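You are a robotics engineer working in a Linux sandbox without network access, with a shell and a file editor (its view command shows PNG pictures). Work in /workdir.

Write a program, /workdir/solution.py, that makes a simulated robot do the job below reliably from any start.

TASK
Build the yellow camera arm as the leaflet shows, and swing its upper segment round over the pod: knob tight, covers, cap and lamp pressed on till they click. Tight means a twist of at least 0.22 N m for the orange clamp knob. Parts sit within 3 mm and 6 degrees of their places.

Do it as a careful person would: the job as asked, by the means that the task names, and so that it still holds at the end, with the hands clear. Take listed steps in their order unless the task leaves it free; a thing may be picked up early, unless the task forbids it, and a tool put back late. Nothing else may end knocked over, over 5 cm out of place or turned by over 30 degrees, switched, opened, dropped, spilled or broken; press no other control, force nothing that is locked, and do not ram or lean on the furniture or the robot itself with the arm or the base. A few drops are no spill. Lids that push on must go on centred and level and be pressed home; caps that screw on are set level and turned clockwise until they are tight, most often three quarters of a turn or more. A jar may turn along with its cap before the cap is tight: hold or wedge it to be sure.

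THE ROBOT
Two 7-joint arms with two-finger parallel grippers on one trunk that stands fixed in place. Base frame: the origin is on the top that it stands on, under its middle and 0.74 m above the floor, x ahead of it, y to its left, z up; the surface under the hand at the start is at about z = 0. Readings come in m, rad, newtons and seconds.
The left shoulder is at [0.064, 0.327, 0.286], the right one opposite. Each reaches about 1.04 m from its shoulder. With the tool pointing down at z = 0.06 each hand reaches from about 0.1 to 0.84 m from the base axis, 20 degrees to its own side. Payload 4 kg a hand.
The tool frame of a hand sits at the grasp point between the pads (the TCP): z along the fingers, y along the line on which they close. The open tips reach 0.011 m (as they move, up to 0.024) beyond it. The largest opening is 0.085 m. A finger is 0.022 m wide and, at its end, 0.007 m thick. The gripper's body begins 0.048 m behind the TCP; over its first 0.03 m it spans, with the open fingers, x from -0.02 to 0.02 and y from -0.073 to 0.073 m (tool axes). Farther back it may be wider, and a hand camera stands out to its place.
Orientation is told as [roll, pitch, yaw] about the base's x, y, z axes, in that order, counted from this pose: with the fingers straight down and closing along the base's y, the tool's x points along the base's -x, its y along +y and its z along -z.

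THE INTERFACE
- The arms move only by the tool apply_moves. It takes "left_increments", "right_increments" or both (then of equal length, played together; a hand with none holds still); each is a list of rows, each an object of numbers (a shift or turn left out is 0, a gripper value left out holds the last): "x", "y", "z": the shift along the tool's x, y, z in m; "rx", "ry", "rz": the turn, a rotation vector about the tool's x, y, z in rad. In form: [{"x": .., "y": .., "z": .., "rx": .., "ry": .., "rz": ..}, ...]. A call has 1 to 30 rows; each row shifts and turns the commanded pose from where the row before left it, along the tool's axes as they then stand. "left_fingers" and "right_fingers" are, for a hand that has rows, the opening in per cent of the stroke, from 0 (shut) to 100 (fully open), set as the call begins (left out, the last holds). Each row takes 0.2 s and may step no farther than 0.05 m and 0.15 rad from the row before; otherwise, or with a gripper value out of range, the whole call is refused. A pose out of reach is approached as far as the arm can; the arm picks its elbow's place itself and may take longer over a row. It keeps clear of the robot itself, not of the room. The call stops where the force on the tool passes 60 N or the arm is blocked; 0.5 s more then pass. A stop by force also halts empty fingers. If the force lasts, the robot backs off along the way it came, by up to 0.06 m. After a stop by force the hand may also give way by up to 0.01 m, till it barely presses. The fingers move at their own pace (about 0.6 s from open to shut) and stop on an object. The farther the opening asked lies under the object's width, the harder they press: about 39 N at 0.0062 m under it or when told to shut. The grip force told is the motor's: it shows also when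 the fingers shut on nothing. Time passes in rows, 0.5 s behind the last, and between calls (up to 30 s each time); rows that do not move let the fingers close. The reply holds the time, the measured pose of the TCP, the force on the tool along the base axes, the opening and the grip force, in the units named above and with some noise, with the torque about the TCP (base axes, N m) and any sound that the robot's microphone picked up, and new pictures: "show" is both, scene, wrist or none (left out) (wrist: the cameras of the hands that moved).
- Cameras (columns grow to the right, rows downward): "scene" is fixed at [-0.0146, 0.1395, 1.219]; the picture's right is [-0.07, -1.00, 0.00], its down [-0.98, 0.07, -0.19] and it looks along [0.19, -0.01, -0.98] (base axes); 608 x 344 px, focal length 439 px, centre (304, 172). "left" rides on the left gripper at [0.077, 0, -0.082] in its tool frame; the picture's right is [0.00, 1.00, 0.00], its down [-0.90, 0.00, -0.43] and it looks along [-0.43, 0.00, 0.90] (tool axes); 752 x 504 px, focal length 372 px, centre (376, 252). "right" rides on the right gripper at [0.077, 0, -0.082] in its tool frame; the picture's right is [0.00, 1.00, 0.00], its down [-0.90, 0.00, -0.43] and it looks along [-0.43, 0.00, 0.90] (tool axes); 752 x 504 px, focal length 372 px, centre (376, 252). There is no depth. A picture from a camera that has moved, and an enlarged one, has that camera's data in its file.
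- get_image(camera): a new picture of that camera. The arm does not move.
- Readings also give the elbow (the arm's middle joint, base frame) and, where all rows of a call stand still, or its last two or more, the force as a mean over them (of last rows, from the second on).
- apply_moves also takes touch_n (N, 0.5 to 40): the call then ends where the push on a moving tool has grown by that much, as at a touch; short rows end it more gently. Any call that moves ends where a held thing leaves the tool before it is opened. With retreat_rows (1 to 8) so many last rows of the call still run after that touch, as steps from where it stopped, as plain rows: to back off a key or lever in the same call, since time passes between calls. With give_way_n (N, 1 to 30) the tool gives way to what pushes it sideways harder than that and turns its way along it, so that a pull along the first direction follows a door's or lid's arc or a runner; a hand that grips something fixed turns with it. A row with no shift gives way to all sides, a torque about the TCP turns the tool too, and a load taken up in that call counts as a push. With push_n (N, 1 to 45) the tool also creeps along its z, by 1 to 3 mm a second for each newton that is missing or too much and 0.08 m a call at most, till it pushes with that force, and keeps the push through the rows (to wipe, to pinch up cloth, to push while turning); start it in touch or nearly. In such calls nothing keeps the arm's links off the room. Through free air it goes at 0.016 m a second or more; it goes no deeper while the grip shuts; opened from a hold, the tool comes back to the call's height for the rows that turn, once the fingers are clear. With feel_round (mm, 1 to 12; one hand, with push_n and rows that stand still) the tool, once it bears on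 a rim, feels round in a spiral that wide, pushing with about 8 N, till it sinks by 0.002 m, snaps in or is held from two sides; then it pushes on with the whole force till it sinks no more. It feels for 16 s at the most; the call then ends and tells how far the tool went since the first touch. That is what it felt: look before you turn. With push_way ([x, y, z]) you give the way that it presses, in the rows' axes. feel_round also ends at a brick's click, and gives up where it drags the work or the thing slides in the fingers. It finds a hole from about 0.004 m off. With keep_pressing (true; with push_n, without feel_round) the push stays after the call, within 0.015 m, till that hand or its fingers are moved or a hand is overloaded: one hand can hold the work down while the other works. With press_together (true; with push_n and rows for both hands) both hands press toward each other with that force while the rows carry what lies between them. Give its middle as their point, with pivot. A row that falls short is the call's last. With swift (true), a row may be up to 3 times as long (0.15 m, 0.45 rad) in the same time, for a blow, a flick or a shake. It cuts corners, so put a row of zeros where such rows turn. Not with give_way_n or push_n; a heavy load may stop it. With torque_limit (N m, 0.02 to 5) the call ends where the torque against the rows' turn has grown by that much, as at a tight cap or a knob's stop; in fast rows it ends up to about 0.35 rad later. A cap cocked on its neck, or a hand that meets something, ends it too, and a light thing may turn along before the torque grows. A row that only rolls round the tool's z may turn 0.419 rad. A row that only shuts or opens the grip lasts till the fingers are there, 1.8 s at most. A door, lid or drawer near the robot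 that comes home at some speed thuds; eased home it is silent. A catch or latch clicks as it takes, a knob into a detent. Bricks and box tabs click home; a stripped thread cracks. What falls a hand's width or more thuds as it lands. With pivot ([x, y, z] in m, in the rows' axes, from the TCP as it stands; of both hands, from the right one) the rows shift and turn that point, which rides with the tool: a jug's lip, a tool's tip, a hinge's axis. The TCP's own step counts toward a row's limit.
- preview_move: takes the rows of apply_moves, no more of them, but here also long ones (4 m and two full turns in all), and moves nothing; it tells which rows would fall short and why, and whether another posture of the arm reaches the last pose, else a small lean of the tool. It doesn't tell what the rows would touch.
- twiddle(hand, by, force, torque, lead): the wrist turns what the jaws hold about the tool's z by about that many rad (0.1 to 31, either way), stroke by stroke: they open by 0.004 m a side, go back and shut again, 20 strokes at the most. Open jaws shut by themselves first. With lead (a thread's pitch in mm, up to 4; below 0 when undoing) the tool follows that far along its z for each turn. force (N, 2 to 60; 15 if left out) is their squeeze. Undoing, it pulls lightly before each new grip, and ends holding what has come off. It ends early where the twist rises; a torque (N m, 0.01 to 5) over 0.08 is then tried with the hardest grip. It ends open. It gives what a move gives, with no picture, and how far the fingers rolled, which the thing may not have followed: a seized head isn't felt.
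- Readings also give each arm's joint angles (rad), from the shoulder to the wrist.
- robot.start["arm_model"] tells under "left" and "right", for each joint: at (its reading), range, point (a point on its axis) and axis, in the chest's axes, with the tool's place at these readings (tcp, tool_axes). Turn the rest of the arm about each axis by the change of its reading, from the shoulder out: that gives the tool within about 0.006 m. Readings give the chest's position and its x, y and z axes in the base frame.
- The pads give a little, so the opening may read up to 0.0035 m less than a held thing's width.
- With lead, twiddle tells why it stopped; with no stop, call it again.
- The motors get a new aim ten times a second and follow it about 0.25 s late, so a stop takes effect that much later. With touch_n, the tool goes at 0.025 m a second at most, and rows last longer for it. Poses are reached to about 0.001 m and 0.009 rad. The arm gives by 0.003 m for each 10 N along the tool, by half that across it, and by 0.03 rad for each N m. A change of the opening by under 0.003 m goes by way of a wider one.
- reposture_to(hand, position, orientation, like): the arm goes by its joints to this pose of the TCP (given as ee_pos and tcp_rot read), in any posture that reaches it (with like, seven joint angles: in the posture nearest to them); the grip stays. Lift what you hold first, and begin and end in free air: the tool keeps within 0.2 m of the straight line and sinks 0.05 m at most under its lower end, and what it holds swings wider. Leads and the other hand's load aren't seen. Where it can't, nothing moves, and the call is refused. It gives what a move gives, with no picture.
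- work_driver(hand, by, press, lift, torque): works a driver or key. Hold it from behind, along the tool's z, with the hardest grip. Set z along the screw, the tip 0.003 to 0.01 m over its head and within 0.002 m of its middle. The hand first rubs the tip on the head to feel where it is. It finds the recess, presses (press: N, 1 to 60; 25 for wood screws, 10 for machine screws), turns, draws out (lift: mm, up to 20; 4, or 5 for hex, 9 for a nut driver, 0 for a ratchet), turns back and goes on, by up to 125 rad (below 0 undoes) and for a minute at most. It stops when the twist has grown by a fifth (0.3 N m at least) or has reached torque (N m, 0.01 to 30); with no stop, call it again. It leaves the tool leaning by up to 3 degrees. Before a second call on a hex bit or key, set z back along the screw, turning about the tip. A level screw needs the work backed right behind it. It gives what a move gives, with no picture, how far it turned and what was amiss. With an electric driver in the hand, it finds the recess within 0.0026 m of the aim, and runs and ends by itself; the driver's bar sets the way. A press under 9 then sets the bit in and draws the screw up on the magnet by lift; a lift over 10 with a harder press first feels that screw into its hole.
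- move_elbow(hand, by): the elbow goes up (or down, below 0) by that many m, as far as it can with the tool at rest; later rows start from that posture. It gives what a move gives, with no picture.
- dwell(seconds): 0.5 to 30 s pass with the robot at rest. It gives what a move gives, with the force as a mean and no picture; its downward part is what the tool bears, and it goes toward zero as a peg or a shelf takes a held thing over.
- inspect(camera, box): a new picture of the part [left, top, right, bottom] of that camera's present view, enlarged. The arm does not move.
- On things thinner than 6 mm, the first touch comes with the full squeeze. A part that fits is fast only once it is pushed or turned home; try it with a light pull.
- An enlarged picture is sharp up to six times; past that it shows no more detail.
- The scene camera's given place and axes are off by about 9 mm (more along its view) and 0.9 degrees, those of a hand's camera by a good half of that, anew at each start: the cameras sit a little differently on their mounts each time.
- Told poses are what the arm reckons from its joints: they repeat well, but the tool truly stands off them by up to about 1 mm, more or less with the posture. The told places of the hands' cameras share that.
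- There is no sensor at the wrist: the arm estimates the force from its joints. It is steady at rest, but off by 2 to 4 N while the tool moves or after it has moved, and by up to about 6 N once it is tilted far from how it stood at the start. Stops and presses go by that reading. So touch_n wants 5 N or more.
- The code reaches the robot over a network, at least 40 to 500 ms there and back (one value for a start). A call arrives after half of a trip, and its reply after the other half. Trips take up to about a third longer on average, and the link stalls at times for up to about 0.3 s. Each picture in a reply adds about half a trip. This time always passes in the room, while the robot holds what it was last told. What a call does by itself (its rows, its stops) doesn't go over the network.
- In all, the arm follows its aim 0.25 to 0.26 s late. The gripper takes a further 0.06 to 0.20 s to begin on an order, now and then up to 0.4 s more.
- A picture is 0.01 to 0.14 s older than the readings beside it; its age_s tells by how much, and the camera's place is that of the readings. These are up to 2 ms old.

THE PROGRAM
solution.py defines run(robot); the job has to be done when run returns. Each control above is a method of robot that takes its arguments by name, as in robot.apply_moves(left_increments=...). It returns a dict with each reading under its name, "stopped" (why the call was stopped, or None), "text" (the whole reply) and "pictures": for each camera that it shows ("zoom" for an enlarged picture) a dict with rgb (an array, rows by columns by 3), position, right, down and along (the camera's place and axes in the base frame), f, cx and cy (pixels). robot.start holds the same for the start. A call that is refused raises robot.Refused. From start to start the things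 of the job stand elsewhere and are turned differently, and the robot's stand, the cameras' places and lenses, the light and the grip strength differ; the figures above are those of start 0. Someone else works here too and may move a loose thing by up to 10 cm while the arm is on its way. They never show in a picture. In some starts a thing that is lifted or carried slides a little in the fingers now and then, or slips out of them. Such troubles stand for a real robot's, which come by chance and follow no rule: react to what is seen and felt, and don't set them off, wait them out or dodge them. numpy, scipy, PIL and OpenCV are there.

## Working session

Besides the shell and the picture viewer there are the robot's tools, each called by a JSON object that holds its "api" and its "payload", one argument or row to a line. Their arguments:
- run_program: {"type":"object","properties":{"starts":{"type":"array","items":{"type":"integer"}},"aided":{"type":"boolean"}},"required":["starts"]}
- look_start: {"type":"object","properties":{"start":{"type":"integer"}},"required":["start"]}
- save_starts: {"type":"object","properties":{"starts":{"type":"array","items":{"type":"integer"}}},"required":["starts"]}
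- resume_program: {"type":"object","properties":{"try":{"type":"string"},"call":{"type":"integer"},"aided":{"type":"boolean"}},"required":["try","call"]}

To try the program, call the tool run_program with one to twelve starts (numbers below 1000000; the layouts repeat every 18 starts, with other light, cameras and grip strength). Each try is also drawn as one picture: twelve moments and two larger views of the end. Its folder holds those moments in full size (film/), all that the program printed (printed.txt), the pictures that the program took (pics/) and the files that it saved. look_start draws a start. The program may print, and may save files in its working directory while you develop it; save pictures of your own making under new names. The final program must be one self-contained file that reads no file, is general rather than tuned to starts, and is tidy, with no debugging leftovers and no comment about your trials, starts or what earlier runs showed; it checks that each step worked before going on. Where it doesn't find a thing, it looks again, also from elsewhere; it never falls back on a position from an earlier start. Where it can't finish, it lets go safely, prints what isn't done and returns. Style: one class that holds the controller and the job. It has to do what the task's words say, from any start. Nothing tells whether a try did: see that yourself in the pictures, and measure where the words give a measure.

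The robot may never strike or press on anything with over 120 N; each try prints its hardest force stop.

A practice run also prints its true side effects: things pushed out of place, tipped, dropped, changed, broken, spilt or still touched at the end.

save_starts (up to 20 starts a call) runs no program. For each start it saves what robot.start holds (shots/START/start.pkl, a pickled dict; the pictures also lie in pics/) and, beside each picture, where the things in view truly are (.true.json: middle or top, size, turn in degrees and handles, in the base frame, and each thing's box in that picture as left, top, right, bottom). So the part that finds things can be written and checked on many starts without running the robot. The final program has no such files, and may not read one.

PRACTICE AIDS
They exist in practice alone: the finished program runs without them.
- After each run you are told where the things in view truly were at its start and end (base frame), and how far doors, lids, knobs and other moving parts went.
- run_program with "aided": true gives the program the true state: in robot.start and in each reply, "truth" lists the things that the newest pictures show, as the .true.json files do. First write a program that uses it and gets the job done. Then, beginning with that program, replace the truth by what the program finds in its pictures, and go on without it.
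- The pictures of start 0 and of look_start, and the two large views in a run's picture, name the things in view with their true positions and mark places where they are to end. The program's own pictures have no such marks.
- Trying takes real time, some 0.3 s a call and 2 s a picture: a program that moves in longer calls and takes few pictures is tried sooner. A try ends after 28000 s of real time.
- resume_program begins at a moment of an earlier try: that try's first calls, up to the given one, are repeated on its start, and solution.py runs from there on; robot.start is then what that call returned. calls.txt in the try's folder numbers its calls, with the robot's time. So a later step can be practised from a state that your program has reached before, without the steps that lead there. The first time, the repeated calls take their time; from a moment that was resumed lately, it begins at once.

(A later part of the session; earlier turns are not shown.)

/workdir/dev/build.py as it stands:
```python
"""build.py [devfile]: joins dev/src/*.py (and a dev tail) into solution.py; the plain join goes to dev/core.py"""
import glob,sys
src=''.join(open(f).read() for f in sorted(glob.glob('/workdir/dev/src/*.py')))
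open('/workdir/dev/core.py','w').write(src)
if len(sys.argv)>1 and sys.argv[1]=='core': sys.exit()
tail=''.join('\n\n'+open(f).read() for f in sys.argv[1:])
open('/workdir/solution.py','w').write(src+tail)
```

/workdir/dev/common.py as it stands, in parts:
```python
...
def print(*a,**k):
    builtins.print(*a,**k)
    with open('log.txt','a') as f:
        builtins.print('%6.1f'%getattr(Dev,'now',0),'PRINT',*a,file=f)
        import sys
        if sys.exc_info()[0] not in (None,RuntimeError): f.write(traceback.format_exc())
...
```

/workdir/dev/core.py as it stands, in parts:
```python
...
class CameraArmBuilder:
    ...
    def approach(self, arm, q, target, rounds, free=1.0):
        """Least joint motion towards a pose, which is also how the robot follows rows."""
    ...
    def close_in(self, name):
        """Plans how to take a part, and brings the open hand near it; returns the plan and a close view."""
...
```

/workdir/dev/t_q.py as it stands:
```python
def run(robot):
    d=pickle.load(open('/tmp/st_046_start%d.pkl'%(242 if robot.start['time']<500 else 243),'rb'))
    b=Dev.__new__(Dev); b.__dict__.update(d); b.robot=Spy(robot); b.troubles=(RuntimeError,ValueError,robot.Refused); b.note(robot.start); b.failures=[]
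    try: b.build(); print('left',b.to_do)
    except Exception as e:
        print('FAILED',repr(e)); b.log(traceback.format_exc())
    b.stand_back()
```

{"api": "resume_program", "payload": {
  "try": "046_start243",
  "call": 276
}}

```text
start 243: the program crashed; ended at 731 s after 0 calls; force stops 0; side effects: none; picture: runs/048_start243/film.png
truly, at the start (base frame, m): bronze thrust ring middle [0.217, -0.227, 0.004], turned 139.0 degrees; yellow jointed arm middle [0.506, -0.532, 0.025], turned -52.0 degrees; red locating pin middle [-0.056, 0.091, 0.007], turned -118.0 degrees; test pod middle [0.695, -0.421, 0.022], turned -54.0 degrees; thick washer middle [0.014, 0.103, 0.004], turned 77.0 degrees; nylon sleeve middle [0.382, -0.366, 0.015], turned -163.0 degrees; round camera middle [0.116, -0.053, 0.044], turned -170.0 degrees; orange clamp knob middle [0.148, 0.06, 0.014], turned 141.0 degrees; long cable cover middle [0.03, -0.124, 0.007], turned -178.0 degrees; short cable cover middle [0.731, -0.348, 0.007], turned -175.0 degrees; grey elbow cap middle [0.371, -0.283, 0.008], turned 156.0 degrees; green signal lamp middle [0.431, -0.324, 0.013], turned 36.0 degrees; leaflet middle [0.614, -0.015, 0.133], turned -45.0 degrees; camera arm upper segment middle [0.544, -0.582, 0.049], turned to 0.0 degrees (shut 0.0, open 120.0); pen pot middle [0.407, 0.265, 0.049], turned -45.0 degrees
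truly, at the end (base frame, m): yellow jointed arm middle [0.385, -0.029, 0.113], turned -44.0 degrees; red locating pin middle [0.3, 0.052, 0.106], turned 132.0 degrees; test pod middle [0.429, -0.221, 0.03], turned -39.0 degrees; thick washer middle [0.339, 0.015, 0.142], turned 31.0 degrees; nylon sleeve middle [0.382, -0.366, 0.015], turned -163.0 degrees; round camera middle [0.116, -0.053, 0.044], turned -170.0 degrees; orange clamp knob middle [0.339, 0.014, 0.159], turned 63.0 degrees; long cable cover middle [0.03, -0.124, 0.007], turned -178.0 degrees; short cable cover middle [0.448, -0.162, 0.149], turned -105.0 degrees; grey elbow cap middle [0.462, -0.104, 0.155], turned 172.0 degrees; green signal lamp middle [0.431, -0.324, 0.013], turned 36.0 degrees; camera arm upper segment middle [0.452, -0.146, 0.137], turned to 120.1 degrees (shut 0.0, open 120.0); leaflet middle [0.614, -0.015, 0.133], turned -45.0 degrees
truly, parts that move: camera arm upper segment turns from 0 (shut) to 120 (open) degrees: 0 at the start, 0 to 120.2 on the way, 120.1 at the end
FAILED TypeError("CameraArmBuilder.approach() got an unexpected keyword argument 'free'")
Traceback (most recent call last):
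  File "solution.py", line 1938, in run
    b.stand_back()
    ~~~~~~~~~~~~^^
  File "solution.py", line 1828, in stand_back
    self.park(arm)
    ~~~~~~~~~^^^^^
  File "solution.py", line 553, in park
    self.go(arm, arm.rest)
    ~~~~~~~^^^^^^^^^^^^^^^
  File "solution.py", line 539, in go
    for q in self.route(arm, goal):
             ~~~~~~~~~~^^^^^^^^^^^
  File "solution.py", line 462, in route
    lifted, slack = self.inverse(arm, above.reshape(-1, 4, 4))
                    ~~~~~~~~~~~~^^^^^^^^^^^^^^^^^^^^^^^^^^^^^^
  File "solution.py", line 344, in inverse
    q = self.approach(arm, q, targets, 3, free=(np.arange(7) != 2)[:, None])
TypeError: CameraArmBuilder.approach() got an unexpected keyword argument 'free'
```

```bash
cd /workdir/dev; python3 - <<'EOF'
import glob
p=glob.glob('src/60*')[0]; s=open(p).read(); print(s.count('approach(')); open(p,'w').write(s.replace('approach(','close_in('))
EOF
python3 build.py common.py t_q.py; echo duplicates:; grep -o "    def [a-z_]*" core.py | sort | uniq -d; echo end; awk 'length>120' core.py; diff -r src /tmp/src_044; python3 -m pyflakes core.py 2>&1 | head
```

```text
3
duplicates:
end
diff -r src/20_shapes.py /tmp/src_044/20_shapes.py
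13d12
< LABEL = block(0.3, 8, 8.2, at=(-122, -60), core=(9.4, 64.5))
15c14
<     'rig': [block(0.5, 0, 8, at=(-47.5, -95), core=(96, 178.2)), LABEL,
---
>     'rig': [block(0.5, 0, 8, at=(-47.5, -95), core=(96, 178.2)), block(0.3, 8, 8.2, at=(-122, -60), core=(9.4, 64.5)),
diff -r src/50_finding.py /tmp/src_044/50_finding.py
252,256d251
<     def is_label(self, sighting):
<         """Whether a sighting is the plate's black label, which looks like a cover on its edge."""
<         offset = carry(inv(self.poses['rig']), sighting.middle)[0] - LABEL.at
<         return sighting.askew and PARTS[sighting.name].oblong and np.all(abs(offset[:2]) < LABEL.core + 0.005)
< 
258c253
<         """Those sightings that are neither inside a fixed thing, nor far behind the plate, nor its label."""
---
>         """Those sightings that are neither inside a fixed thing nor far behind the plate."""
260c255
<                 and carry(inv(self.poses['rig']), each.middle)[0, 0] < 0.2 and not self.is_label(each)]
---
>                 and carry(inv(self.poses['rig']), each.middle)[0, 0] < 0.2]
diff -r src/60_handling.py /tmp/src_044/60_handling.py
251,271d250
<     def close_in(self, name):
<         """Plans how to take a part, and brings the open hand near it; returns the plan and a close view."""
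<         plan = self.plan(name, True) or next(filter(None, (self.plan(name, False, skew) for skew in SKEWS)), None)
<         if plan is None:
<             self.draw_out(name)
<             raise self.failure(name, 'was out of reach')
<         self.set_fingers(plan.arm, plan.opening)
<         self.travel(plan.arm, plan.q[3])
<         return plan, self.look(plan.arm, self.bounds(name, self.poses[name]))
< 
<     def correct_lean(self, view, name, spread):
<         """Tries all leans for a small part whose pose suits a close view poorly; returns whether one suits it well."""
<         pose = self.poses[name]
<         if name == 'arm' or name not in self.last_seen or self.refit(view, name, pose, spread).support > 0.45:
<             return False
<         seen = self.in_the_open(self.propped_up(view, name, self.bounds(name, pose).mean(0)))
<         seen = [each for each in seen if each.score > 0.45]
<         if seen:
<             self.poses[name] = max(seen, key=lambda sighting: sighting.score).pose
<         return bool(seen)
< 
277,281c256,264
<         plan, view = self.close_in(name)
<         if self.correct_lean(view, name, spread):
<             (plan, view), spread = self.close_in(name), PART_ASKEW / 2
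<         arm, spec = plan.arm, PARTS[name]
<         tool = self.confirm(view, name, spread) @ plan.way[0]
---
>         spec = PARTS[name]
>         plan = self.plan(name, True) or next(filter(None, (self.plan(name, False, skew) for skew in SKEWS)), None)
>         if plan is None:
>             self.draw_out(name)
>             raise self.failure(name, 'was out of reach')
>         arm = plan.arm
>         self.set_fingers(arm, plan.opening)
>         self.travel(arm, plan.q[3])
>         tool = self.confirm(self.look(arm, self.bounds(name, self.poses[name])), name, spread) @ plan.way[0]
diff -r src/70_job.py /tmp/src_044/70_job.py
42,45c42
<         """Poses of the upper segment on to its detent, and then about the post till the head is over the pod.
< 
<         Against the clamp the hand has to go farther, by as much as it gives.
<         """
---
>         """Poses of the upper segment on to its detent, and then about the post till the head is over the pod."""
52,53c49
<         give = 0 if 'knob' in self.to_do else np.clip(back, -0.7 * DEG, 0.7 * DEG)
<         return np.array([*arc, post @ turn('z', back + give) @ inv(post) @ swung]), angle, back
---
>         return np.array([*arc, post @ turn('z', back) @ inv(post) @ swung]), angle, back
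90c86
<         if angle > SWING - 1.5 * DEG and abs(back) < (0.4 if 'knob' in self.to_do else 0.7) * DEG:
---
>         if angle > SWING - 1.5 * DEG and abs(back) < (0.4 if 'knob' in self.to_do else 0.9) * DEG:
python3.13: No module named pyflakes
```

{"api": "resume_program", "payload": {
  "try": "046_start243",
  "call": 276
}}

```text
start 243: the program ran to its end; ended at 758 s after 16 calls; force stops 0; side effects: none; picture: runs/049_start243/film.png
truly, at the start (base frame, m): bronze thrust ring middle [0.217, -0.227, 0.004], turned 139.0 degrees; yellow jointed arm middle [0.506, -0.532, 0.025], turned -52.0 degrees; red locating pin middle [-0.056, 0.091, 0.007], turned -118.0 degrees; test pod middle [0.695, -0.421, 0.022], turned -54.0 degrees; thick washer middle [0.014, 0.103, 0.004], turned 77.0 degrees; nylon sleeve middle [0.382, -0.366, 0.015], turned -163.0 degrees; round camera middle [0.116, -0.053, 0.044], turned -170.0 degrees; orange clamp knob middle [0.148, 0.06, 0.014], turned 141.0 degrees; long cable cover middle [0.03, -0.124, 0.007], turned -178.0 degrees; short cable cover middle [0.731, -0.348, 0.007], turned -175.0 degrees; grey elbow cap middle [0.371, -0.283, 0.008], turned 156.0 degrees; green signal lamp middle [0.431, -0.324, 0.013], turned 36.0 degrees; leaflet middle [0.614, -0.015, 0.133], turned -45.0 degrees; camera arm upper segment middle [0.544, -0.582, 0.049], turned to 0.0 degrees (shut 0.0, open 120.0); pen pot middle [0.407, 0.265, 0.049], turned -45.0 degrees
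truly, at the end (base frame, m): yellow jointed arm middle [0.384, -0.03, 0.113], turned -44.0 degrees; red locating pin middle [0.3, 0.053, 0.106], turned 132.0 degrees; test pod middle [0.429, -0.221, 0.03], turned -39.0 degrees; thick washer middle [0.339, 0.015, 0.142], turned 30.0 degrees; nylon sleeve middle [0.382, -0.366, 0.015], turned -163.0 degrees; round camera middle [0.116, -0.053, 0.044], turned -170.0 degrees; orange clamp knob middle [0.339, 0.014, 0.159], turned 63.0 degrees; long cable cover middle [0.03, -0.124, 0.007], turned -178.0 degrees; short cable cover middle [0.445, -0.163, 0.15], turned -106.0 degrees; grey elbow cap middle [0.461, -0.105, 0.156], turned 171.0 degrees; green signal lamp middle [0.431, -0.324, 0.013], turned 36.0 degrees
truly, parts that move: camera arm upper segment turns from 0 (shut) to 120 (open) degrees: 0 at the start, 0 to 120.2 on the way, 119.3 at the end
left []
```

```bash
cd /workdir/dev; grep -a "SWING" ../runs/049_start243/log.txt; python3 build.py tail.py; cp ../solution.py /tmp/solution_050.py; rm -rf /tmp/src_050; cp -r src /tmp/src_050; python3 -m py_compile ../solution.py && echo compiles; tail -4 ../solution.py; grep -c "pickle\|open(" ../solution.py; cd ../runs; stat -c '%y %n' 046_start236/solution.py 046_start2*/printed.txt | sort | sed -n '1p;$p'; stat -c '%w %n' 046_start236 046_start247
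```

```text
 745.8 SWING False [120.0, 0.7]
 749.4 SWING True [119.73, -0.43]
compiles


def run(robot):
    CameraArmBuilder(robot).run()
4
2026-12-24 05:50:28.037663012 +0000 046_start236/solution.py
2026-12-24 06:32:19.264605288 +0000 046_start242/printed.txt
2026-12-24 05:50:28.032513504 +0000 046_start236
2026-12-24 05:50:28.104513507 +0000 046_start247
```

```bash
cd /workdir; grep -n "pickle\|open(" solution.py | cut -c1-110; cmp solution.py /tmp/solution_050.py && echo clean
```

```text
1062:    def in_the_open(self, sightings):
1070:        seen = self.in_the_open(self.sighting(masked, name, pose) for deck in (None, *self.poses.keys() &
1084:            seen += self.in_the_open(each for rough in likeliest for each in self.propped_up(view, name, 
1497:        seen = self.in_the_open(self.propped_up(view, name, self.bounds(name, pose).mean(0)))
clean
```

{"api": "run_program", "payload": {
  "starts": [248,249,250,251,252,253,254,255,256,257]
}}

```text
start 248: the program ran to its end; ended at 2624 s after 932 calls; force stops 0; side effects: none; picture: runs/050_start248/film.png
truly, at the start (base frame, m): bronze thrust ring middle [0.068, 0.168, 0.004], turned -124.0 degrees; yellow jointed arm middle [0.169, -0.538, 0.025], turned -86.0 degrees; red locating pin middle [0.197, -0.091, 0.011], turned -149.0 degrees; test pod middle [0.317, -0.511, 0.022], turned -121.0 degrees; thick washer middle [0.042, -0.231, 0.004], turned 21.0 degrees; nylon sleeve middle [0.26, -0.621, 0.015], turned 99.0 degrees; round camera middle [0.268, 0.055, 0.044], turned 101.0 degrees; orange clamp knob middle [0.107, -0.168, 0.014], turned -12.0 degrees; long cable cover middle [0.003, -0.102, 0.007], turned -83.0 degrees; short cable cover middle [0.0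, -0.478, 0.007], turned 57.0 degrees; grey elbow cap middle [0.385, -0.608, 0.008], turned -73.0 degrees; green signal lamp middle [0.149, -0.239, 0.013], turned 124.0 degrees; pen pot middle [0.575, 0.0, 0.049], turned -90.0 degrees; leaflet middle [0.526, -0.359, 0.133], turned -89.0 degrees; insulating tape middle [0.55, 0.13, 0.01], turned -90.0 degrees; parts holder middle [0.355, 0.08, 0.013], turned -90.0 degrees
truly, at the end (base frame, m): bronze thrust ring middle [0.35, -0.13, 0.084], turned -178.0 degrees; yellow jointed arm middle [0.35, -0.192, 0.113], turned -90.0 degrees; test pod middle [0.249, -0.36, 0.03], turned -90.0 degrees; round camera middle [0.268, 0.055, 0.044], turned 101.0 degrees; orange clamp knob middle [0.107, -0.168, 0.014], turned -12.0 degrees; long cable cover middle [0.003, -0.102, 0.007], turned -83.0 degrees; short cable cover middle [0.0, -0.478, 0.007], turned 57.0 degrees; green signal lamp middle [0.149, -0.239, 0.013], turned 124.0 degrees
truly, parts that move: camera arm upper segment turns from 0 (shut) to 120 (open) degrees: 0 at the start, 0 to 120.5 on the way, 120.1 at the end
Trouble: the washer was missed.
Trouble: the washer was missed.
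Trouble: the washer is not where it was seen.
Trouble: the washer was out of reach.
Trouble: the washer is not where it was seen.
Trouble: the washer was missed.
Trouble: the washer was out of reach.
Trouble: the washer was missed.
Trouble: the washer was out of reach.
Trouble: the washer was out of reach.
Trouble: the washer was out of reach.
Trouble: the washer is not where it was seen.
Trouble: the washer is not where it was seen.
Trouble: the washer was out of reach.
Not done: washer, swing, knob, cap, short, long, sleeve, camera, lamp.

start 249: the program ran to its end; ended at 840 s after 398 calls; force stops 0; side effects: none; picture: runs/050_start249/film.png
truly, at the start (base frame, m): bronze thrust ring middle [0.252, 0.353, 0.004], turned 7.0 degrees; yellow jointed arm middle [0.174, -0.123, 0.025], turned 101.0 degrees; red locating pin middle [0.191, 0.606, 0.007], turned 41.0 degrees; test pod middle [0.487, -0.344, 0.022], turned -16.0 degrees; thick washer middle [0.158, 0.264, 0.004], turned 90.0 degrees; nylon sleeve middle [0.375, -0.087, 0.015], turned 19.0 degrees; round camera middle [0.317, 0.33, 0.027], turned 1.0 degrees; orange clamp knob middle [0.253, 0.136, 0.014], turned 11.0 degrees; long cable cover middle [0.442, 0.546, 0.007], turned -83.0 degrees; short cable cover middle [0.337, -0.162, 0.007], turned 28.0 degrees; grey elbow cap middle [0.119, 0.132, 0.008], turned 122.0 degrees; green signal lamp middle [0.426, -0.237, 0.013], turned 18.0 degrees; leaflet middle [0.617, 0.045, 0.133], turned -90.0 degrees; camera arm upper segment middle [0.162, -0.061, 0.049], turned to 0.0 degrees (shut 0.0, open 120.0); tape measure middle [0.675, -0.26, 0.033], turned -110.0 degrees; two-way radio middle [0.67, -0.38, 0.093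], turned -78.0 degrees
truly, at the end (base frame, m): yellow jointed arm middle [0.45, 0.207, 0.113], turned -90.0 degrees; red locating pin middle [0.45, 0.325, 0.106], turned 8.0 degrees; test pod middle [0.347, 0.041, 0.03], turned 29.0 degrees; thick washer middle [0.45, 0.271, 0.142], turned 60.0 degrees; nylon sleeve middle [0.347, 0.041, 0.141], turned 20.0 degrees; round camera middle [0.347, 0.041, 0.154], turned -108.0 degrees; orange clamp knob middle [0.45, 0.27, 0.159], turned 24.0 degrees; long cable cover middle [0.45, 0.184, 0.118], turned -90.0 degrees; short cable cover middle [0.397, 0.07, 0.149], turned 30.0 degrees; grey elbow cap middle [0.449, 0.1, 0.155], turned 77.0 degrees; green signal lamp middle [0.347, 0.041, 0.205], turned 33.0 degrees
truly, parts that move: camera arm upper segment turns from 0 (shut) to 120 (open) degrees: 0 at the start, 0 to 120.6 on the way, 120 at the end
The camera arm is built.

start 250: the program ran to its end; ended at 807 s after 358 calls; force stops 0; side effects: none; picture: runs/050_start250/film.png
truly, at the start (base frame, m): bronze thrust ring middle [0.438, -0.048, 0.004], turned 3.0 degrees; yellow jointed arm middle [0.044, -0.616, 0.025], turned 68.0 degrees; red locating pin middle [0.149, -0.032, 0.007], turned -7.0 degrees; test pod middle [0.32, -0.577, 0.022], turned -176.0 degrees; thick washer middle [0.186, 0.059, 0.004], turned -47.0 degrees; nylon sleeve middle [0.332, -0.478, 0.015], turned 99.0 degrees; round camera middle [0.478, 0.042, 0.044], turned -3.0 degrees; orange clamp knob middle [0.094, -0.177, 0.014], turned 113.0 degrees; long cable cover middle [0.22, 0.215, 0.007], turned -31.0 degrees; grey elbow cap middle [0.049, -0.445, 0.008], turned -84.0 degrees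; green signal lamp middle [0.368, -0.423, 0.013], turned 57.0 degrees; pen pot middle [0.575, 0.0, 0.049], turned -90.0 degrees; leaflet middle [0.522, -0.313, 0.133], turned -91.0 degrees; insulating tape middle [0.55, 0.13, 0.01], turned -90.0 degrees; parts holder middle [0.355, 0.08, 0.013], turned -90.0 degrees; tape measure middle [0.575, -0.66, 0.033], turned -110.0 degrees
truly, at the end (base frame, m): bronze thrust ring middle [0.35, -0.13, 0.084], turned -2.0 degrees; yellow jointed arm middle [0.35, -0.193, 0.113], turned -90.0 degrees; red locating pin middle [0.35, -0.075, 0.106], turned 78.0 degrees; test pod middle [0.248, -0.359, 0.03], turned -101.0 degrees; thick washer middle [0.351, -0.129, 0.142], turned -90.0 degrees; nylon sleeve middle [0.248, -0.359, 0.141], turned 66.0 degrees; round camera middle [0.249, -0.359, 0.154], turned -108.0 degrees; orange clamp knob middle [0.35, -0.13, 0.159], turned 92.0 degrees; long cable cover middle [0.35, -0.216, 0.117], turned -90.0 degrees; short cable cover middle [0.298, -0.33, 0.149], turned 30.0 degrees; grey elbow cap middle [0.35, -0.3, 0.155], turned -84.0 degrees; green signal lamp middle [0.249, -0.359, 0.205], turned 72.0 degrees
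truly, parts that move: camera arm upper segment turns from 0 (shut) to 120 (open) degrees: 0 at the start, 0 to 120.4 on the way, 120.3 at the end
Trouble: the pin did not go in.
The camera arm is built.

start 251: the program ran to its end; ended at 801 s after 354 calls; force stops 0; side effects: none; picture: runs/050_start251/film.png
truly, at the start (base frame, m): bronze thrust ring middle [0.191, 0.18, 0.004], turned -23.0 degrees; yellow jointed arm middle [0.313, -0.419, 0.025], turned 2.0 degrees; red locating pin middle [0.321, 0.376, 0.007], turned -56.0 degrees; test pod middle [0.234, -0.336, 0.022], turned 160.0 degrees; thick washer middle [0.243, 0.439, 0.004], turned 63.0 degrees; nylon sleeve middle [0.134, 0.099, 0.015], turned 67.0 degrees; round camera middle [0.494, 0.518, 0.044], turned 121.0 degrees; long cable cover middle [0.187, 0.27, 0.007], turned 153.0 degrees; short cable cover middle [0.416, -0.275, 0.007], turned 39.0 degrees; grey elbow cap middle [0.285, -0.239, 0.008], turned -132.0 degrees; green signal lamp middle [0.214, -0.006, 0.013], turned 6.0 degrees; pen pot middle [0.625, 0.35, 0.049], turned -90.0 degrees; parts holder middle [0.405, 0.43, 0.013], turned -90.0 degrees; leaflet middle [0.575, -0.013, 0.133], turned -90.0 degrees; insulating tape middle [0.6, 0.48, 0.01], turned -90.0 degrees
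truly, at the end (base frame, m): bronze thrust ring middle [0.4, 0.22, 0.084], turned -47.0 degrees; yellow jointed arm middle [0.4, 0.158, 0.113], turned -90.0 degrees; red locating pin middle [0.4, 0.275, 0.106], turned 40.0 degrees; test pod middle [0.299, -0.01, 0.03], turned 170.0 degrees; thick washer middle [0.4, 0.22, 0.142], turned 19.0 degrees; nylon sleeve middle [0.297, -0.009, 0.141], turned 113.0 degrees; round camera middle [0.297, -0.009, 0.154], turned 60.0 degrees; orange clamp knob middle [0.4, 0.22, 0.159], turned 70.0 degrees; long cable cover middle [0.4, 0.134, 0.118], turned 90.0 degrees; short cable cover middle [0.348, 0.02, 0.149], turned 30.0 degrees; grey elbow cap middle [0.4, 0.05, 0.155], turned -106.0 degrees; green signal lamp middle [0.297, -0.009, 0.205], turned 18.0 degrees
truly, parts that move: camera arm upper segment turns from 0 (shut) to 120 (open) degrees: 0 at the start, 0 to 120.5 on the way, 120.1 at the end
The camera arm is built.

start 252: the program ran to its end; ended at 835 s after 337 calls; force stops 0; side effects: none; picture: runs/050_start252/film.png
truly, at the start (base frame, m): bronze thrust ring middle [0.153, 0.243, 0.004], turned 167.0 degrees; yellow jointed arm middle [0.322, -0.25, 0.025], turned -63.0 degrees; red locating pin middle [0.341, 0.431, 0.007], turned -141.0 degrees; test pod middle [0.412, -0.449, 0.022], turned -97.0 degrees; thick washer middle [0.437, 0.51, 0.004], turned -132.0 degrees; nylon sleeve middle [0.086, -0.172, 0.015], turned 97.0 degrees; round camera middle [0.166, 0.317, 0.044], turned 138.0 degrees; orange clamp knob middle [0.251, 0.262, 0.014], turned 94.0 degrees; long cable cover middle [0.267, 0.521, 0.007], turned -76.0 degrees; short cable cover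 middle [0.205, 0.036, 0.007], turned -1.0 degrees; grey elbow cap middle [0.253, 0.099, 0.008], turned -119.0 degrees; green signal lamp middle [0.191, -0.121, 0.013], turned 177.0 degrees; parts holder middle [0.455, 0.38, 0.013], turned -90.0 degrees; leaflet middle [0.624, -0.045, 0.133], turned -90.0 degrees; camera arm upper segment middle [0.351, -0.307, 0.049], turned to 0.0 degrees (shut 0.0, open 120.0); pen pot middle [0.675, 0.3, 0.049], turned -90.0 degrees
truly, at the end (base frame, m): yellow jointed arm middle [0.45, 0.108, 0.113], turned -90.0 degrees; red locating pin middle [0.45, 0.225, 0.106], turned 22.0 degrees; test pod middle [0.347, -0.058, 0.03], turned -46.0 degrees; thick washer middle [0.45, 0.17, 0.142], turned -176.0 degrees; nylon sleeve middle [0.349, -0.06, 0.141], turned 114.0 degrees; round camera middle [0.35, -0.06, 0.154], turned -162.0 degrees; orange clamp knob middle [0.45, 0.17, 0.159], turned 20.0 degrees; long cable cover middle [0.45, 0.084, 0.118], turned -89.0 degrees; short cable cover middle [0.399, -0.03, 0.149], turned -149.0 degrees; grey elbow cap middle [0.45, 0.0, 0.155], turned -164.0 degrees; green signal lamp middle [0.35, -0.06, 0.205], turned -169.0 degrees
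truly, parts that move: camera arm upper segment turns from 0 (shut) to 120 (open) degrees: 0 at the start, 0 to 120.6 on the way, 120.5 at the end
Trouble: the pod is not where it was seen.
The camera arm is built.

start 253: the program ran to its end; ended at 981 s after 351 calls; force stops 0; side effects: none; picture: runs/050_start253/film.png
truly, at the start (base frame, m): bronze thrust ring middle [0.168, 0.237, 0.004], turned 122.0 degrees; yellow jointed arm middle [0.171, -0.126, 0.025], turned 67.0 degrees; red locating pin middle [0.585, 0.338, 0.007], turned -4.0 degrees; test pod middle [0.462, -0.202, 0.022], turned 131.0 degrees; thick washer middle [0.33, 0.484, 0.004], turned -96.0 degrees; nylon sleeve middle [0.475, -0.058, 0.015], turned -101.0 degrees; round camera middle [0.226, 0.467, 0.044], turned 69.0 degrees; orange clamp knob middle [0.319, 0.569, 0.014], turned 146.0 degrees; long cable cover middle [0.522, 0.646, 0.007], turned -105.0 degrees; short cable cover middle [0.305, -0.13, 0.007], turned -85.0 degrees; grey elbow cap middle [0.404, -0.117, 0.008], turned -117.0 degrees; green signal lamp middle [0.175, 0.107, 0.013], turned 63.0 degrees; leaflet middle [0.625, 0.042, 0.133], turned -90.0 degrees; parts holder middle [0.455, 0.48, 0.013], turned -90.0 degrees; camera arm upper segment middle [0.196, -0.067, 0.049], turned to 0.0 degrees (shut 0.0, open 120.0)
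truly, at the end (base frame, m): bronze thrust ring middle [0.45, 0.27, 0.084], turned 89.0 degrees; yellow jointed arm middle [0.451, 0.208, 0.113], turned -89.0 degrees; red locating pin middle [0.518, 0.273, 0.007], turned 21.0 degrees; test pod middle [0.347, 0.04, 0.03], turned 132.0 degrees; thick washer middle [0.33, 0.484, 0.004], turned -96.0 degrees; nylon sleeve middle [0.475, -0.058, 0.015], turned -101.0 degrees; orange clamp knob middle [0.319, 0.569, 0.014], turned 146.0 degrees; long cable cover middle [0.522, 0.646, 0.007], turned -105.0 degrees; short cable cover middle [0.305, -0.13, 0.007], turned -85.0 degrees; grey elbow cap middle [0.404, -0.117, 0.008], turned -117.0 degrees; green signal lamp middle [0.175, 0.107, 0.013], turned 63.0 degrees
truly, parts that move: camera arm upper segment turns from 0 (shut) to 120 (open) degrees: 0 at the start, 0 to 0 on the way, 0 at the end
Trouble: the arm does not show in its place.
Trouble: the pin slipped out of the fingers.
Trouble: the pin was out of reach.
Trouble: the pin was out of reach.
Trouble: the pin was out of reach.
Trouble: the pin was out of reach.
Trouble: the pin was out of reach.
Trouble: the pin was out of reach.
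Trouble: the pin was out of reach.
Trouble: the pin was out of reach.
Trouble: the pin was out of reach.
Trouble: the pin was out of reach.
Trouble: the pin was out of reach.
Trouble: the pin was out of reach.
Trouble: the pin was out of reach.
Not done: pin, swing, washer, knob, cap, short, long, sleeve, camera, lamp.

start 254: the program ran to its end; ended at 792 s after 346 calls; force stops 0; side effects: none; picture: runs/050_start254/film.png
truly, at the start (base frame, m): bronze thrust ring middle [0.226, 0.288, 0.004], turned 101.0 degrees; yellow jointed arm middle [0.263, -0.24, 0.025], turned 14.0 degrees; red locating pin middle [0.393, 0.235, 0.008], turned -102.0 degrees; test pod middle [0.409, -0.388, 0.022], turned 166.0 degrees; thick washer middle [0.209, 0.392, 0.004], turned 108.0 degrees; nylon sleeve middle [0.198, -0.357, 0.015], turned -97.0 degrees; round camera middle [0.526, 0.369, 0.044], turned 72.0 degrees; orange clamp knob middle [0.408, 0.482, 0.014], turned -127.0 degrees; long cable cover middle [0.177, 0.119, 0.007], turned 11.0 degrees; short cable cover middle [0.506, -0.401, 0.007], turned 42.0 degrees; grey elbow cap middle [0.165, -0.102, 0.008], turned 95.0 degrees; green signal lamp middle [0.283, -0.367, 0.013], turned 113.0 degrees; camera arm upper segment middle [0.324, -0.225, 0.049], turned to 0.0 degrees (shut 0.0, open 120.0); leaflet middle [0.574, -0.095, 0.133], turned -90.0 degrees; parts holder middle [0.431, 0.303, 0.013], turned -88.0 degrees; pen pot middle [0.625, 0.25, 0.049], turned -90.0 degrees
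truly, at the end (base frame, m): bronze thrust ring middle [0.4, 0.12, 0.084], turned 76.0 degrees; yellow jointed arm middle [0.4, 0.058, 0.113], turned -90.0 degrees; red locating pin middle [0.4, 0.175, 0.106], turned 80.0 degrees; test pod middle [0.298, -0.109, 0.03], turned -149.0 degrees; thick washer middle [0.4, 0.121, 0.142], turned 94.0 degrees; nylon sleeve middle [0.3, -0.11, 0.141], turned -96.0 degrees; round camera middle [0.3, -0.11, 0.154], turned -3.0 degrees; orange clamp knob middle [0.4, 0.12, 0.159], turned 153.0 degrees; long cable cover middle [0.401, 0.034, 0.118], turned -90.0 degrees; short cable cover middle [0.349, -0.08, 0.149], turned 30.0 degrees; grey elbow cap middle [0.401, -0.05, 0.155], turned 125.0 degrees; green signal lamp middle [0.3, -0.11, 0.205], turned 128.0 degrees
truly, parts that move: camera arm upper segment turns from 0 (shut) to 120 (open) degrees: 0 at the start, 0 to 120.7 on the way, 120.5 at the end
The camera arm is built.

start 255: the program ran to its end; ended at 837 s after 384 calls; force stops 0; side effects: none; picture: runs/050_start255/film.png
truly, at the start (base frame, m): bronze thrust ring middle [0.069, 0.103, 0.004], turned -62.0 degrees; yellow jointed arm middle [0.364, -0.259, 0.025], turned -23.0 degrees; red locating pin middle [0.256, -0.001, 0.007], turned 172.0 degrees; test pod middle [0.362, -0.422, 0.022], turned -157.0 degrees; thick washer middle [0.183, 0.019, 0.004], turned 140.0 degrees; nylon sleeve middle [0.227, -0.116, 0.015], turned 40.0 degrees; round camera middle [0.285, 0.194, 0.044], turned 75.0 degrees; orange clamp knob middle [0.098, 0.206, 0.014], turned -105.0 degrees; long cable cover middle [0.206, 0.276, 0.007], turned -76.0 degrees; short cable cover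 middle [0.163, -0.231, 0.007], turned 31.0 degrees; grey elbow cap middle [0.521, -0.4, 0.008], turned -69.0 degrees; green signal lamp middle [0.292, -0.41, 0.013], turned 51.0 degrees; camera arm upper segment middle [0.422, -0.284, 0.049], turned to 0.0 degrees (shut 0.0, open 120.0); leaflet middle [0.624, -0.13, 0.133], turned -89.0 degrees; pen pot middle [0.675, 0.2, 0.049], turned -90.0 degrees; parts holder middle [0.455, 0.28, 0.013], turned -90.0 degrees
truly, at the end (base frame, m): yellow jointed arm middle [0.45, 0.007, 0.113], turned -90.0 degrees; red locating pin middle [0.45, 0.125, 0.106], turned 68.0 degrees; test pod middle [0.348, -0.159, 0.03], turned -126.0 degrees; thick washer middle [0.45, 0.071, 0.142], turned 99.0 degrees; nylon sleeve middle [0.347, -0.159, 0.141], turned 9.0 degrees; round camera middle [0.347, -0.159, 0.154], turned 44.0 degrees; orange clamp knob middle [0.45, 0.07, 0.159], turned 172.0 degrees; long cable cover middle [0.45, -0.016, 0.118], turned -90.0 degrees; short cable cover middle [0.397, -0.13, 0.149], turned 29.0 degrees; grey elbow cap middle [0.449, -0.1, 0.155], turned -39.0 degrees; green signal lamp middle [0.347, -0.159, 0.205], turned 65.0 degrees
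truly, parts that move: camera arm upper segment turns from 0 (shut) to 120 (open) degrees: 0 at the start, 0 to 120.1 on the way, 120 at the end
Trouble: the washer slipped out of the fingers.
Trouble: the short was missed.
The camera arm is built.

start 256: the program ran to its end; ended at 741 s after 331 calls; force stops 0; side effects: none; picture: runs/050_start256/film.png
truly, at the start (base frame, m): bronze thrust ring middle [0.118, 0.167, 0.004], turned -52.0 degrees; yellow jointed arm middle [0.259, -0.307, 0.025], turned -93.0 degrees; red locating pin middle [0.328, 0.278, 0.007], turned 119.0 degrees; test pod middle [0.372, -0.42, 0.022], turned 177.0 degrees; thick washer middle [0.218, 0.097, 0.004], turned -93.0 degrees; nylon sleeve middle [0.492, -0.518, 0.015], turned 76.0 degrees; round camera middle [0.255, 0.351, 0.044], turned 101.0 degrees; orange clamp knob middle [0.285, 0.164, 0.014], turned 84.0 degrees; long cable cover middle [0.294, 0.461, 0.007], turned -18.0 degrees; short cable cover middle [0.348, -0.245, 0.007], turned -27.0 degrees; grey elbow cap middle [0.24, -0.13, 0.008], turned 169.0 degrees; green signal lamp middle [0.179, -0.207, 0.013], turned -122.0 degrees; leaflet middle [0.618, -0.069, 0.133], turned -92.0 degrees; camera arm upper segment middle [0.256, -0.37, 0.049], turned to 0.0 degrees (shut 0.0, open 120.0); tape measure middle [0.675, -0.41, 0.033], turned -110.0 degrees
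truly, at the end (base frame, m): bronze thrust ring middle [0.45, 0.12, 0.084], turned -106.0 degrees; yellow jointed arm middle [0.45, 0.058, 0.113], turned -90.0 degrees; red locating pin middle [0.45, 0.175, 0.106], turned -23.0 degrees; test pod middle [0.347, -0.108, 0.03], turned -139.0 degrees; thick washer middle [0.451, 0.12, 0.142], turned -93.0 degrees; nylon sleeve middle [0.347, -0.108, 0.141], turned 138.0 degrees; round camera middle [0.347, -0.108, 0.154], turned 56.0 degrees; orange clamp knob middle [0.45, 0.12, 0.159], turned 11.0 degrees; long cable cover middle [0.45, 0.034, 0.117], turned -90.0 degrees; short cable cover middle [0.397, -0.08, 0.149], turned 29.0 degrees; grey elbow cap middle [0.449, -0.05, 0.155], turned 154.0 degrees; green signal lamp middle [0.347, -0.108, 0.205], turned -107.0 degrees
truly, parts that move: camera arm upper segment turns from 0 (shut) to 120 (open) degrees: 0 at the start, 0 to 120.4 on the way, 119.9 at the end
The camera arm is built.

start 257: the program ran to its end; ended at 1724 s after 615 calls; force stops 0; side effects: none; picture: runs/050_start257/film.png
truly, at the start (base frame, m): bronze thrust ring middle [0.209, 0.704, 0.004], turned -139.0 degrees; yellow jointed arm middle [-0.17, -0.003, 0.025], turned -80.0 degrees; red locating pin middle [0.294, 0.611, 0.007], turned -8.0 degrees; test pod middle [0.23, -0.173, 0.022], turned 153.0 degrees; thick washer middle [-0.075, 0.577, 0.004], turned 51.0 degrees; nylon sleeve middle [0.327, -0.155, 0.015], turned -162.0 degrees; round camera middle [0.341, 0.444, 0.044], turned 152.0 degrees; orange clamp knob middle [0.023, 0.184, 0.014], turned -121.0 degrees; long cable cover middle [-0.008, 0.456, 0.007], turned 139.0 degrees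; short cable cover middle [0.139, 0.001, 0.007], turned 130.0 degrees; grey elbow cap middle [0.103, -0.127, 0.008], turned 13.0 degrees; green signal lamp middle [-0.058, 0.166, 0.013], turned -165.0 degrees; leaflet middle [0.374, 0.105, 0.133], turned -90.0 degrees; pen pot middle [0.425, 0.45, 0.049], turned -90.0 degrees; insulating tape middle [0.4, 0.58, 0.01], turned -90.0 degrees; tape measure middle [0.425, -0.21, 0.033], turned -110.0 degrees
truly, at the end (base frame, m): yellow jointed arm middle [0.199, 0.258, 0.113], turned -91.0 degrees; test pod middle [0.097, 0.092, 0.03], turned -162.0 degrees; thick washer middle [0.2, 0.321, 0.142], turned -14.0 degrees; nylon sleeve middle [0.095, 0.092, 0.141], turned 168.0 degrees; round camera middle [0.096, 0.092, 0.154], turned 30.0 degrees; orange clamp knob middle [0.2, 0.32, 0.159], turned 146.0 degrees; long cable cover middle [0.199, 0.234, 0.118], turned -90.0 degrees; short cable cover middle [0.145, 0.121, 0.149], turned -150.0 degrees; grey elbow cap middle [0.198, 0.15, 0.155], turned 42.0 degrees; green signal lamp middle [0.096, 0.092, 0.205], turned 179.0 degrees
truly, parts that move: camera arm upper segment turns from 0 (shut) to 120 (open) degrees: 0 at the start, 0 to 121 on the way, 120.3 at the end
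Trouble: the ring was missed.
The camera arm is built.
```

```bash
cd /workdir; cat runs/050_start248/printed.txt | head -6; ls runs/050_start248/pics | grep png | head -75 | tr '\n' ' '; echo; ls runs/050_start253/pics | grep png | head -40 | tr '\n' ' '
```

```text
Trouble: the washer was missed.
Trouble: the washer was missed.
Trouble: the washer is not where it was seen.
Trouble: the washer was out of reach.
Trouble: the washer is not where it was seen.
Trouble: the washer was missed.
000_left.png 000_right.png 000_scene.png 004_left.png 008_right.png 015_left.png 019_left.png 023_left.png 033_right.png 037_right.png 042_zoom.png 051_zoom.png 059_zoom.png 065_zoom.png 075_zoom.png 082_zoom.png 088_zoom.png 095_zoom.png 1002_right.png 107_right.png 112_zoom.png 123_zoom.png 130_zoom.png 135_zoom.png 140_zoom.png 149_zoom.png 156_zoom.png 162_zoom.png 172_zoom.png 182_zoom.png 192_zoom.png 201_zoom.png 212_left.png 215_left.png 225_right.png 230_right.png 234_right.png 238_right.png 241_right.png 247_right.png 251_right.png 255_right.png 259_right.png 264_right.png 267_right.png 272_zoom.png 281_right.png 285_right.png 288_right.png 291_right.png 295_right.png 298_right.png 301_right.png 307_zoom.png 311_right.png 314_right.png 318_right.png 321_right.png 324_right.png 327_right.png 335_left.png 338_left.png 342_left.png 345_left.png 348_left.png 354_zoom.png 357_right.png 360_right.png 363_right.png 366_right.png 370_right.png 373_right.png 376_right.png 379_right.png 382_right.png 
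000_left.png 000_right.png 000_scene.png 007_left.png 011_left.png 015_left.png 019_left.png 023_left.png 028_zoom.png 038_zoom.png 045_zoom.png 059_zoom.png 070_zoom.png 078_zoom.png 093_zoom.png 103_zoom.png 106_zoom.png 126_zoom.png 130_zoom.png 134_zoom.png 137_left.png 141_left.png 146_zoom.png 153_zoom.png 160_zoom.png 166_zoom.png 170_zoom.png 177_zoom.png 185_left.png 189_left.png 194_zoom.png 207_left.png 211_left.png 214_zoom.png 217_left.png 221_left.png 224_left.png 227_left.png 234_right.png 237_right.png 
```

View /workdir/runs/050_start248/film.png

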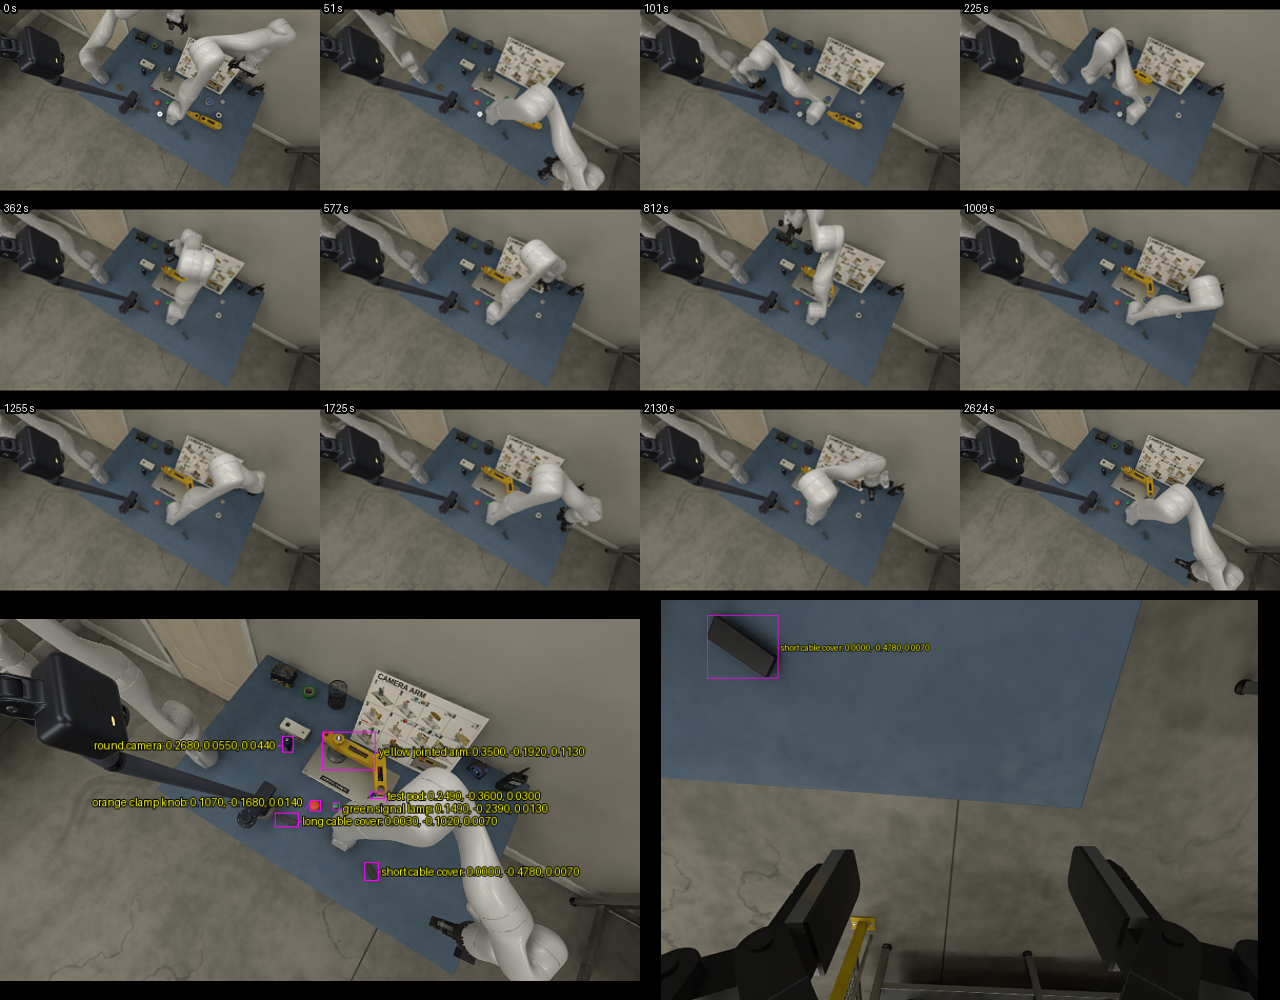

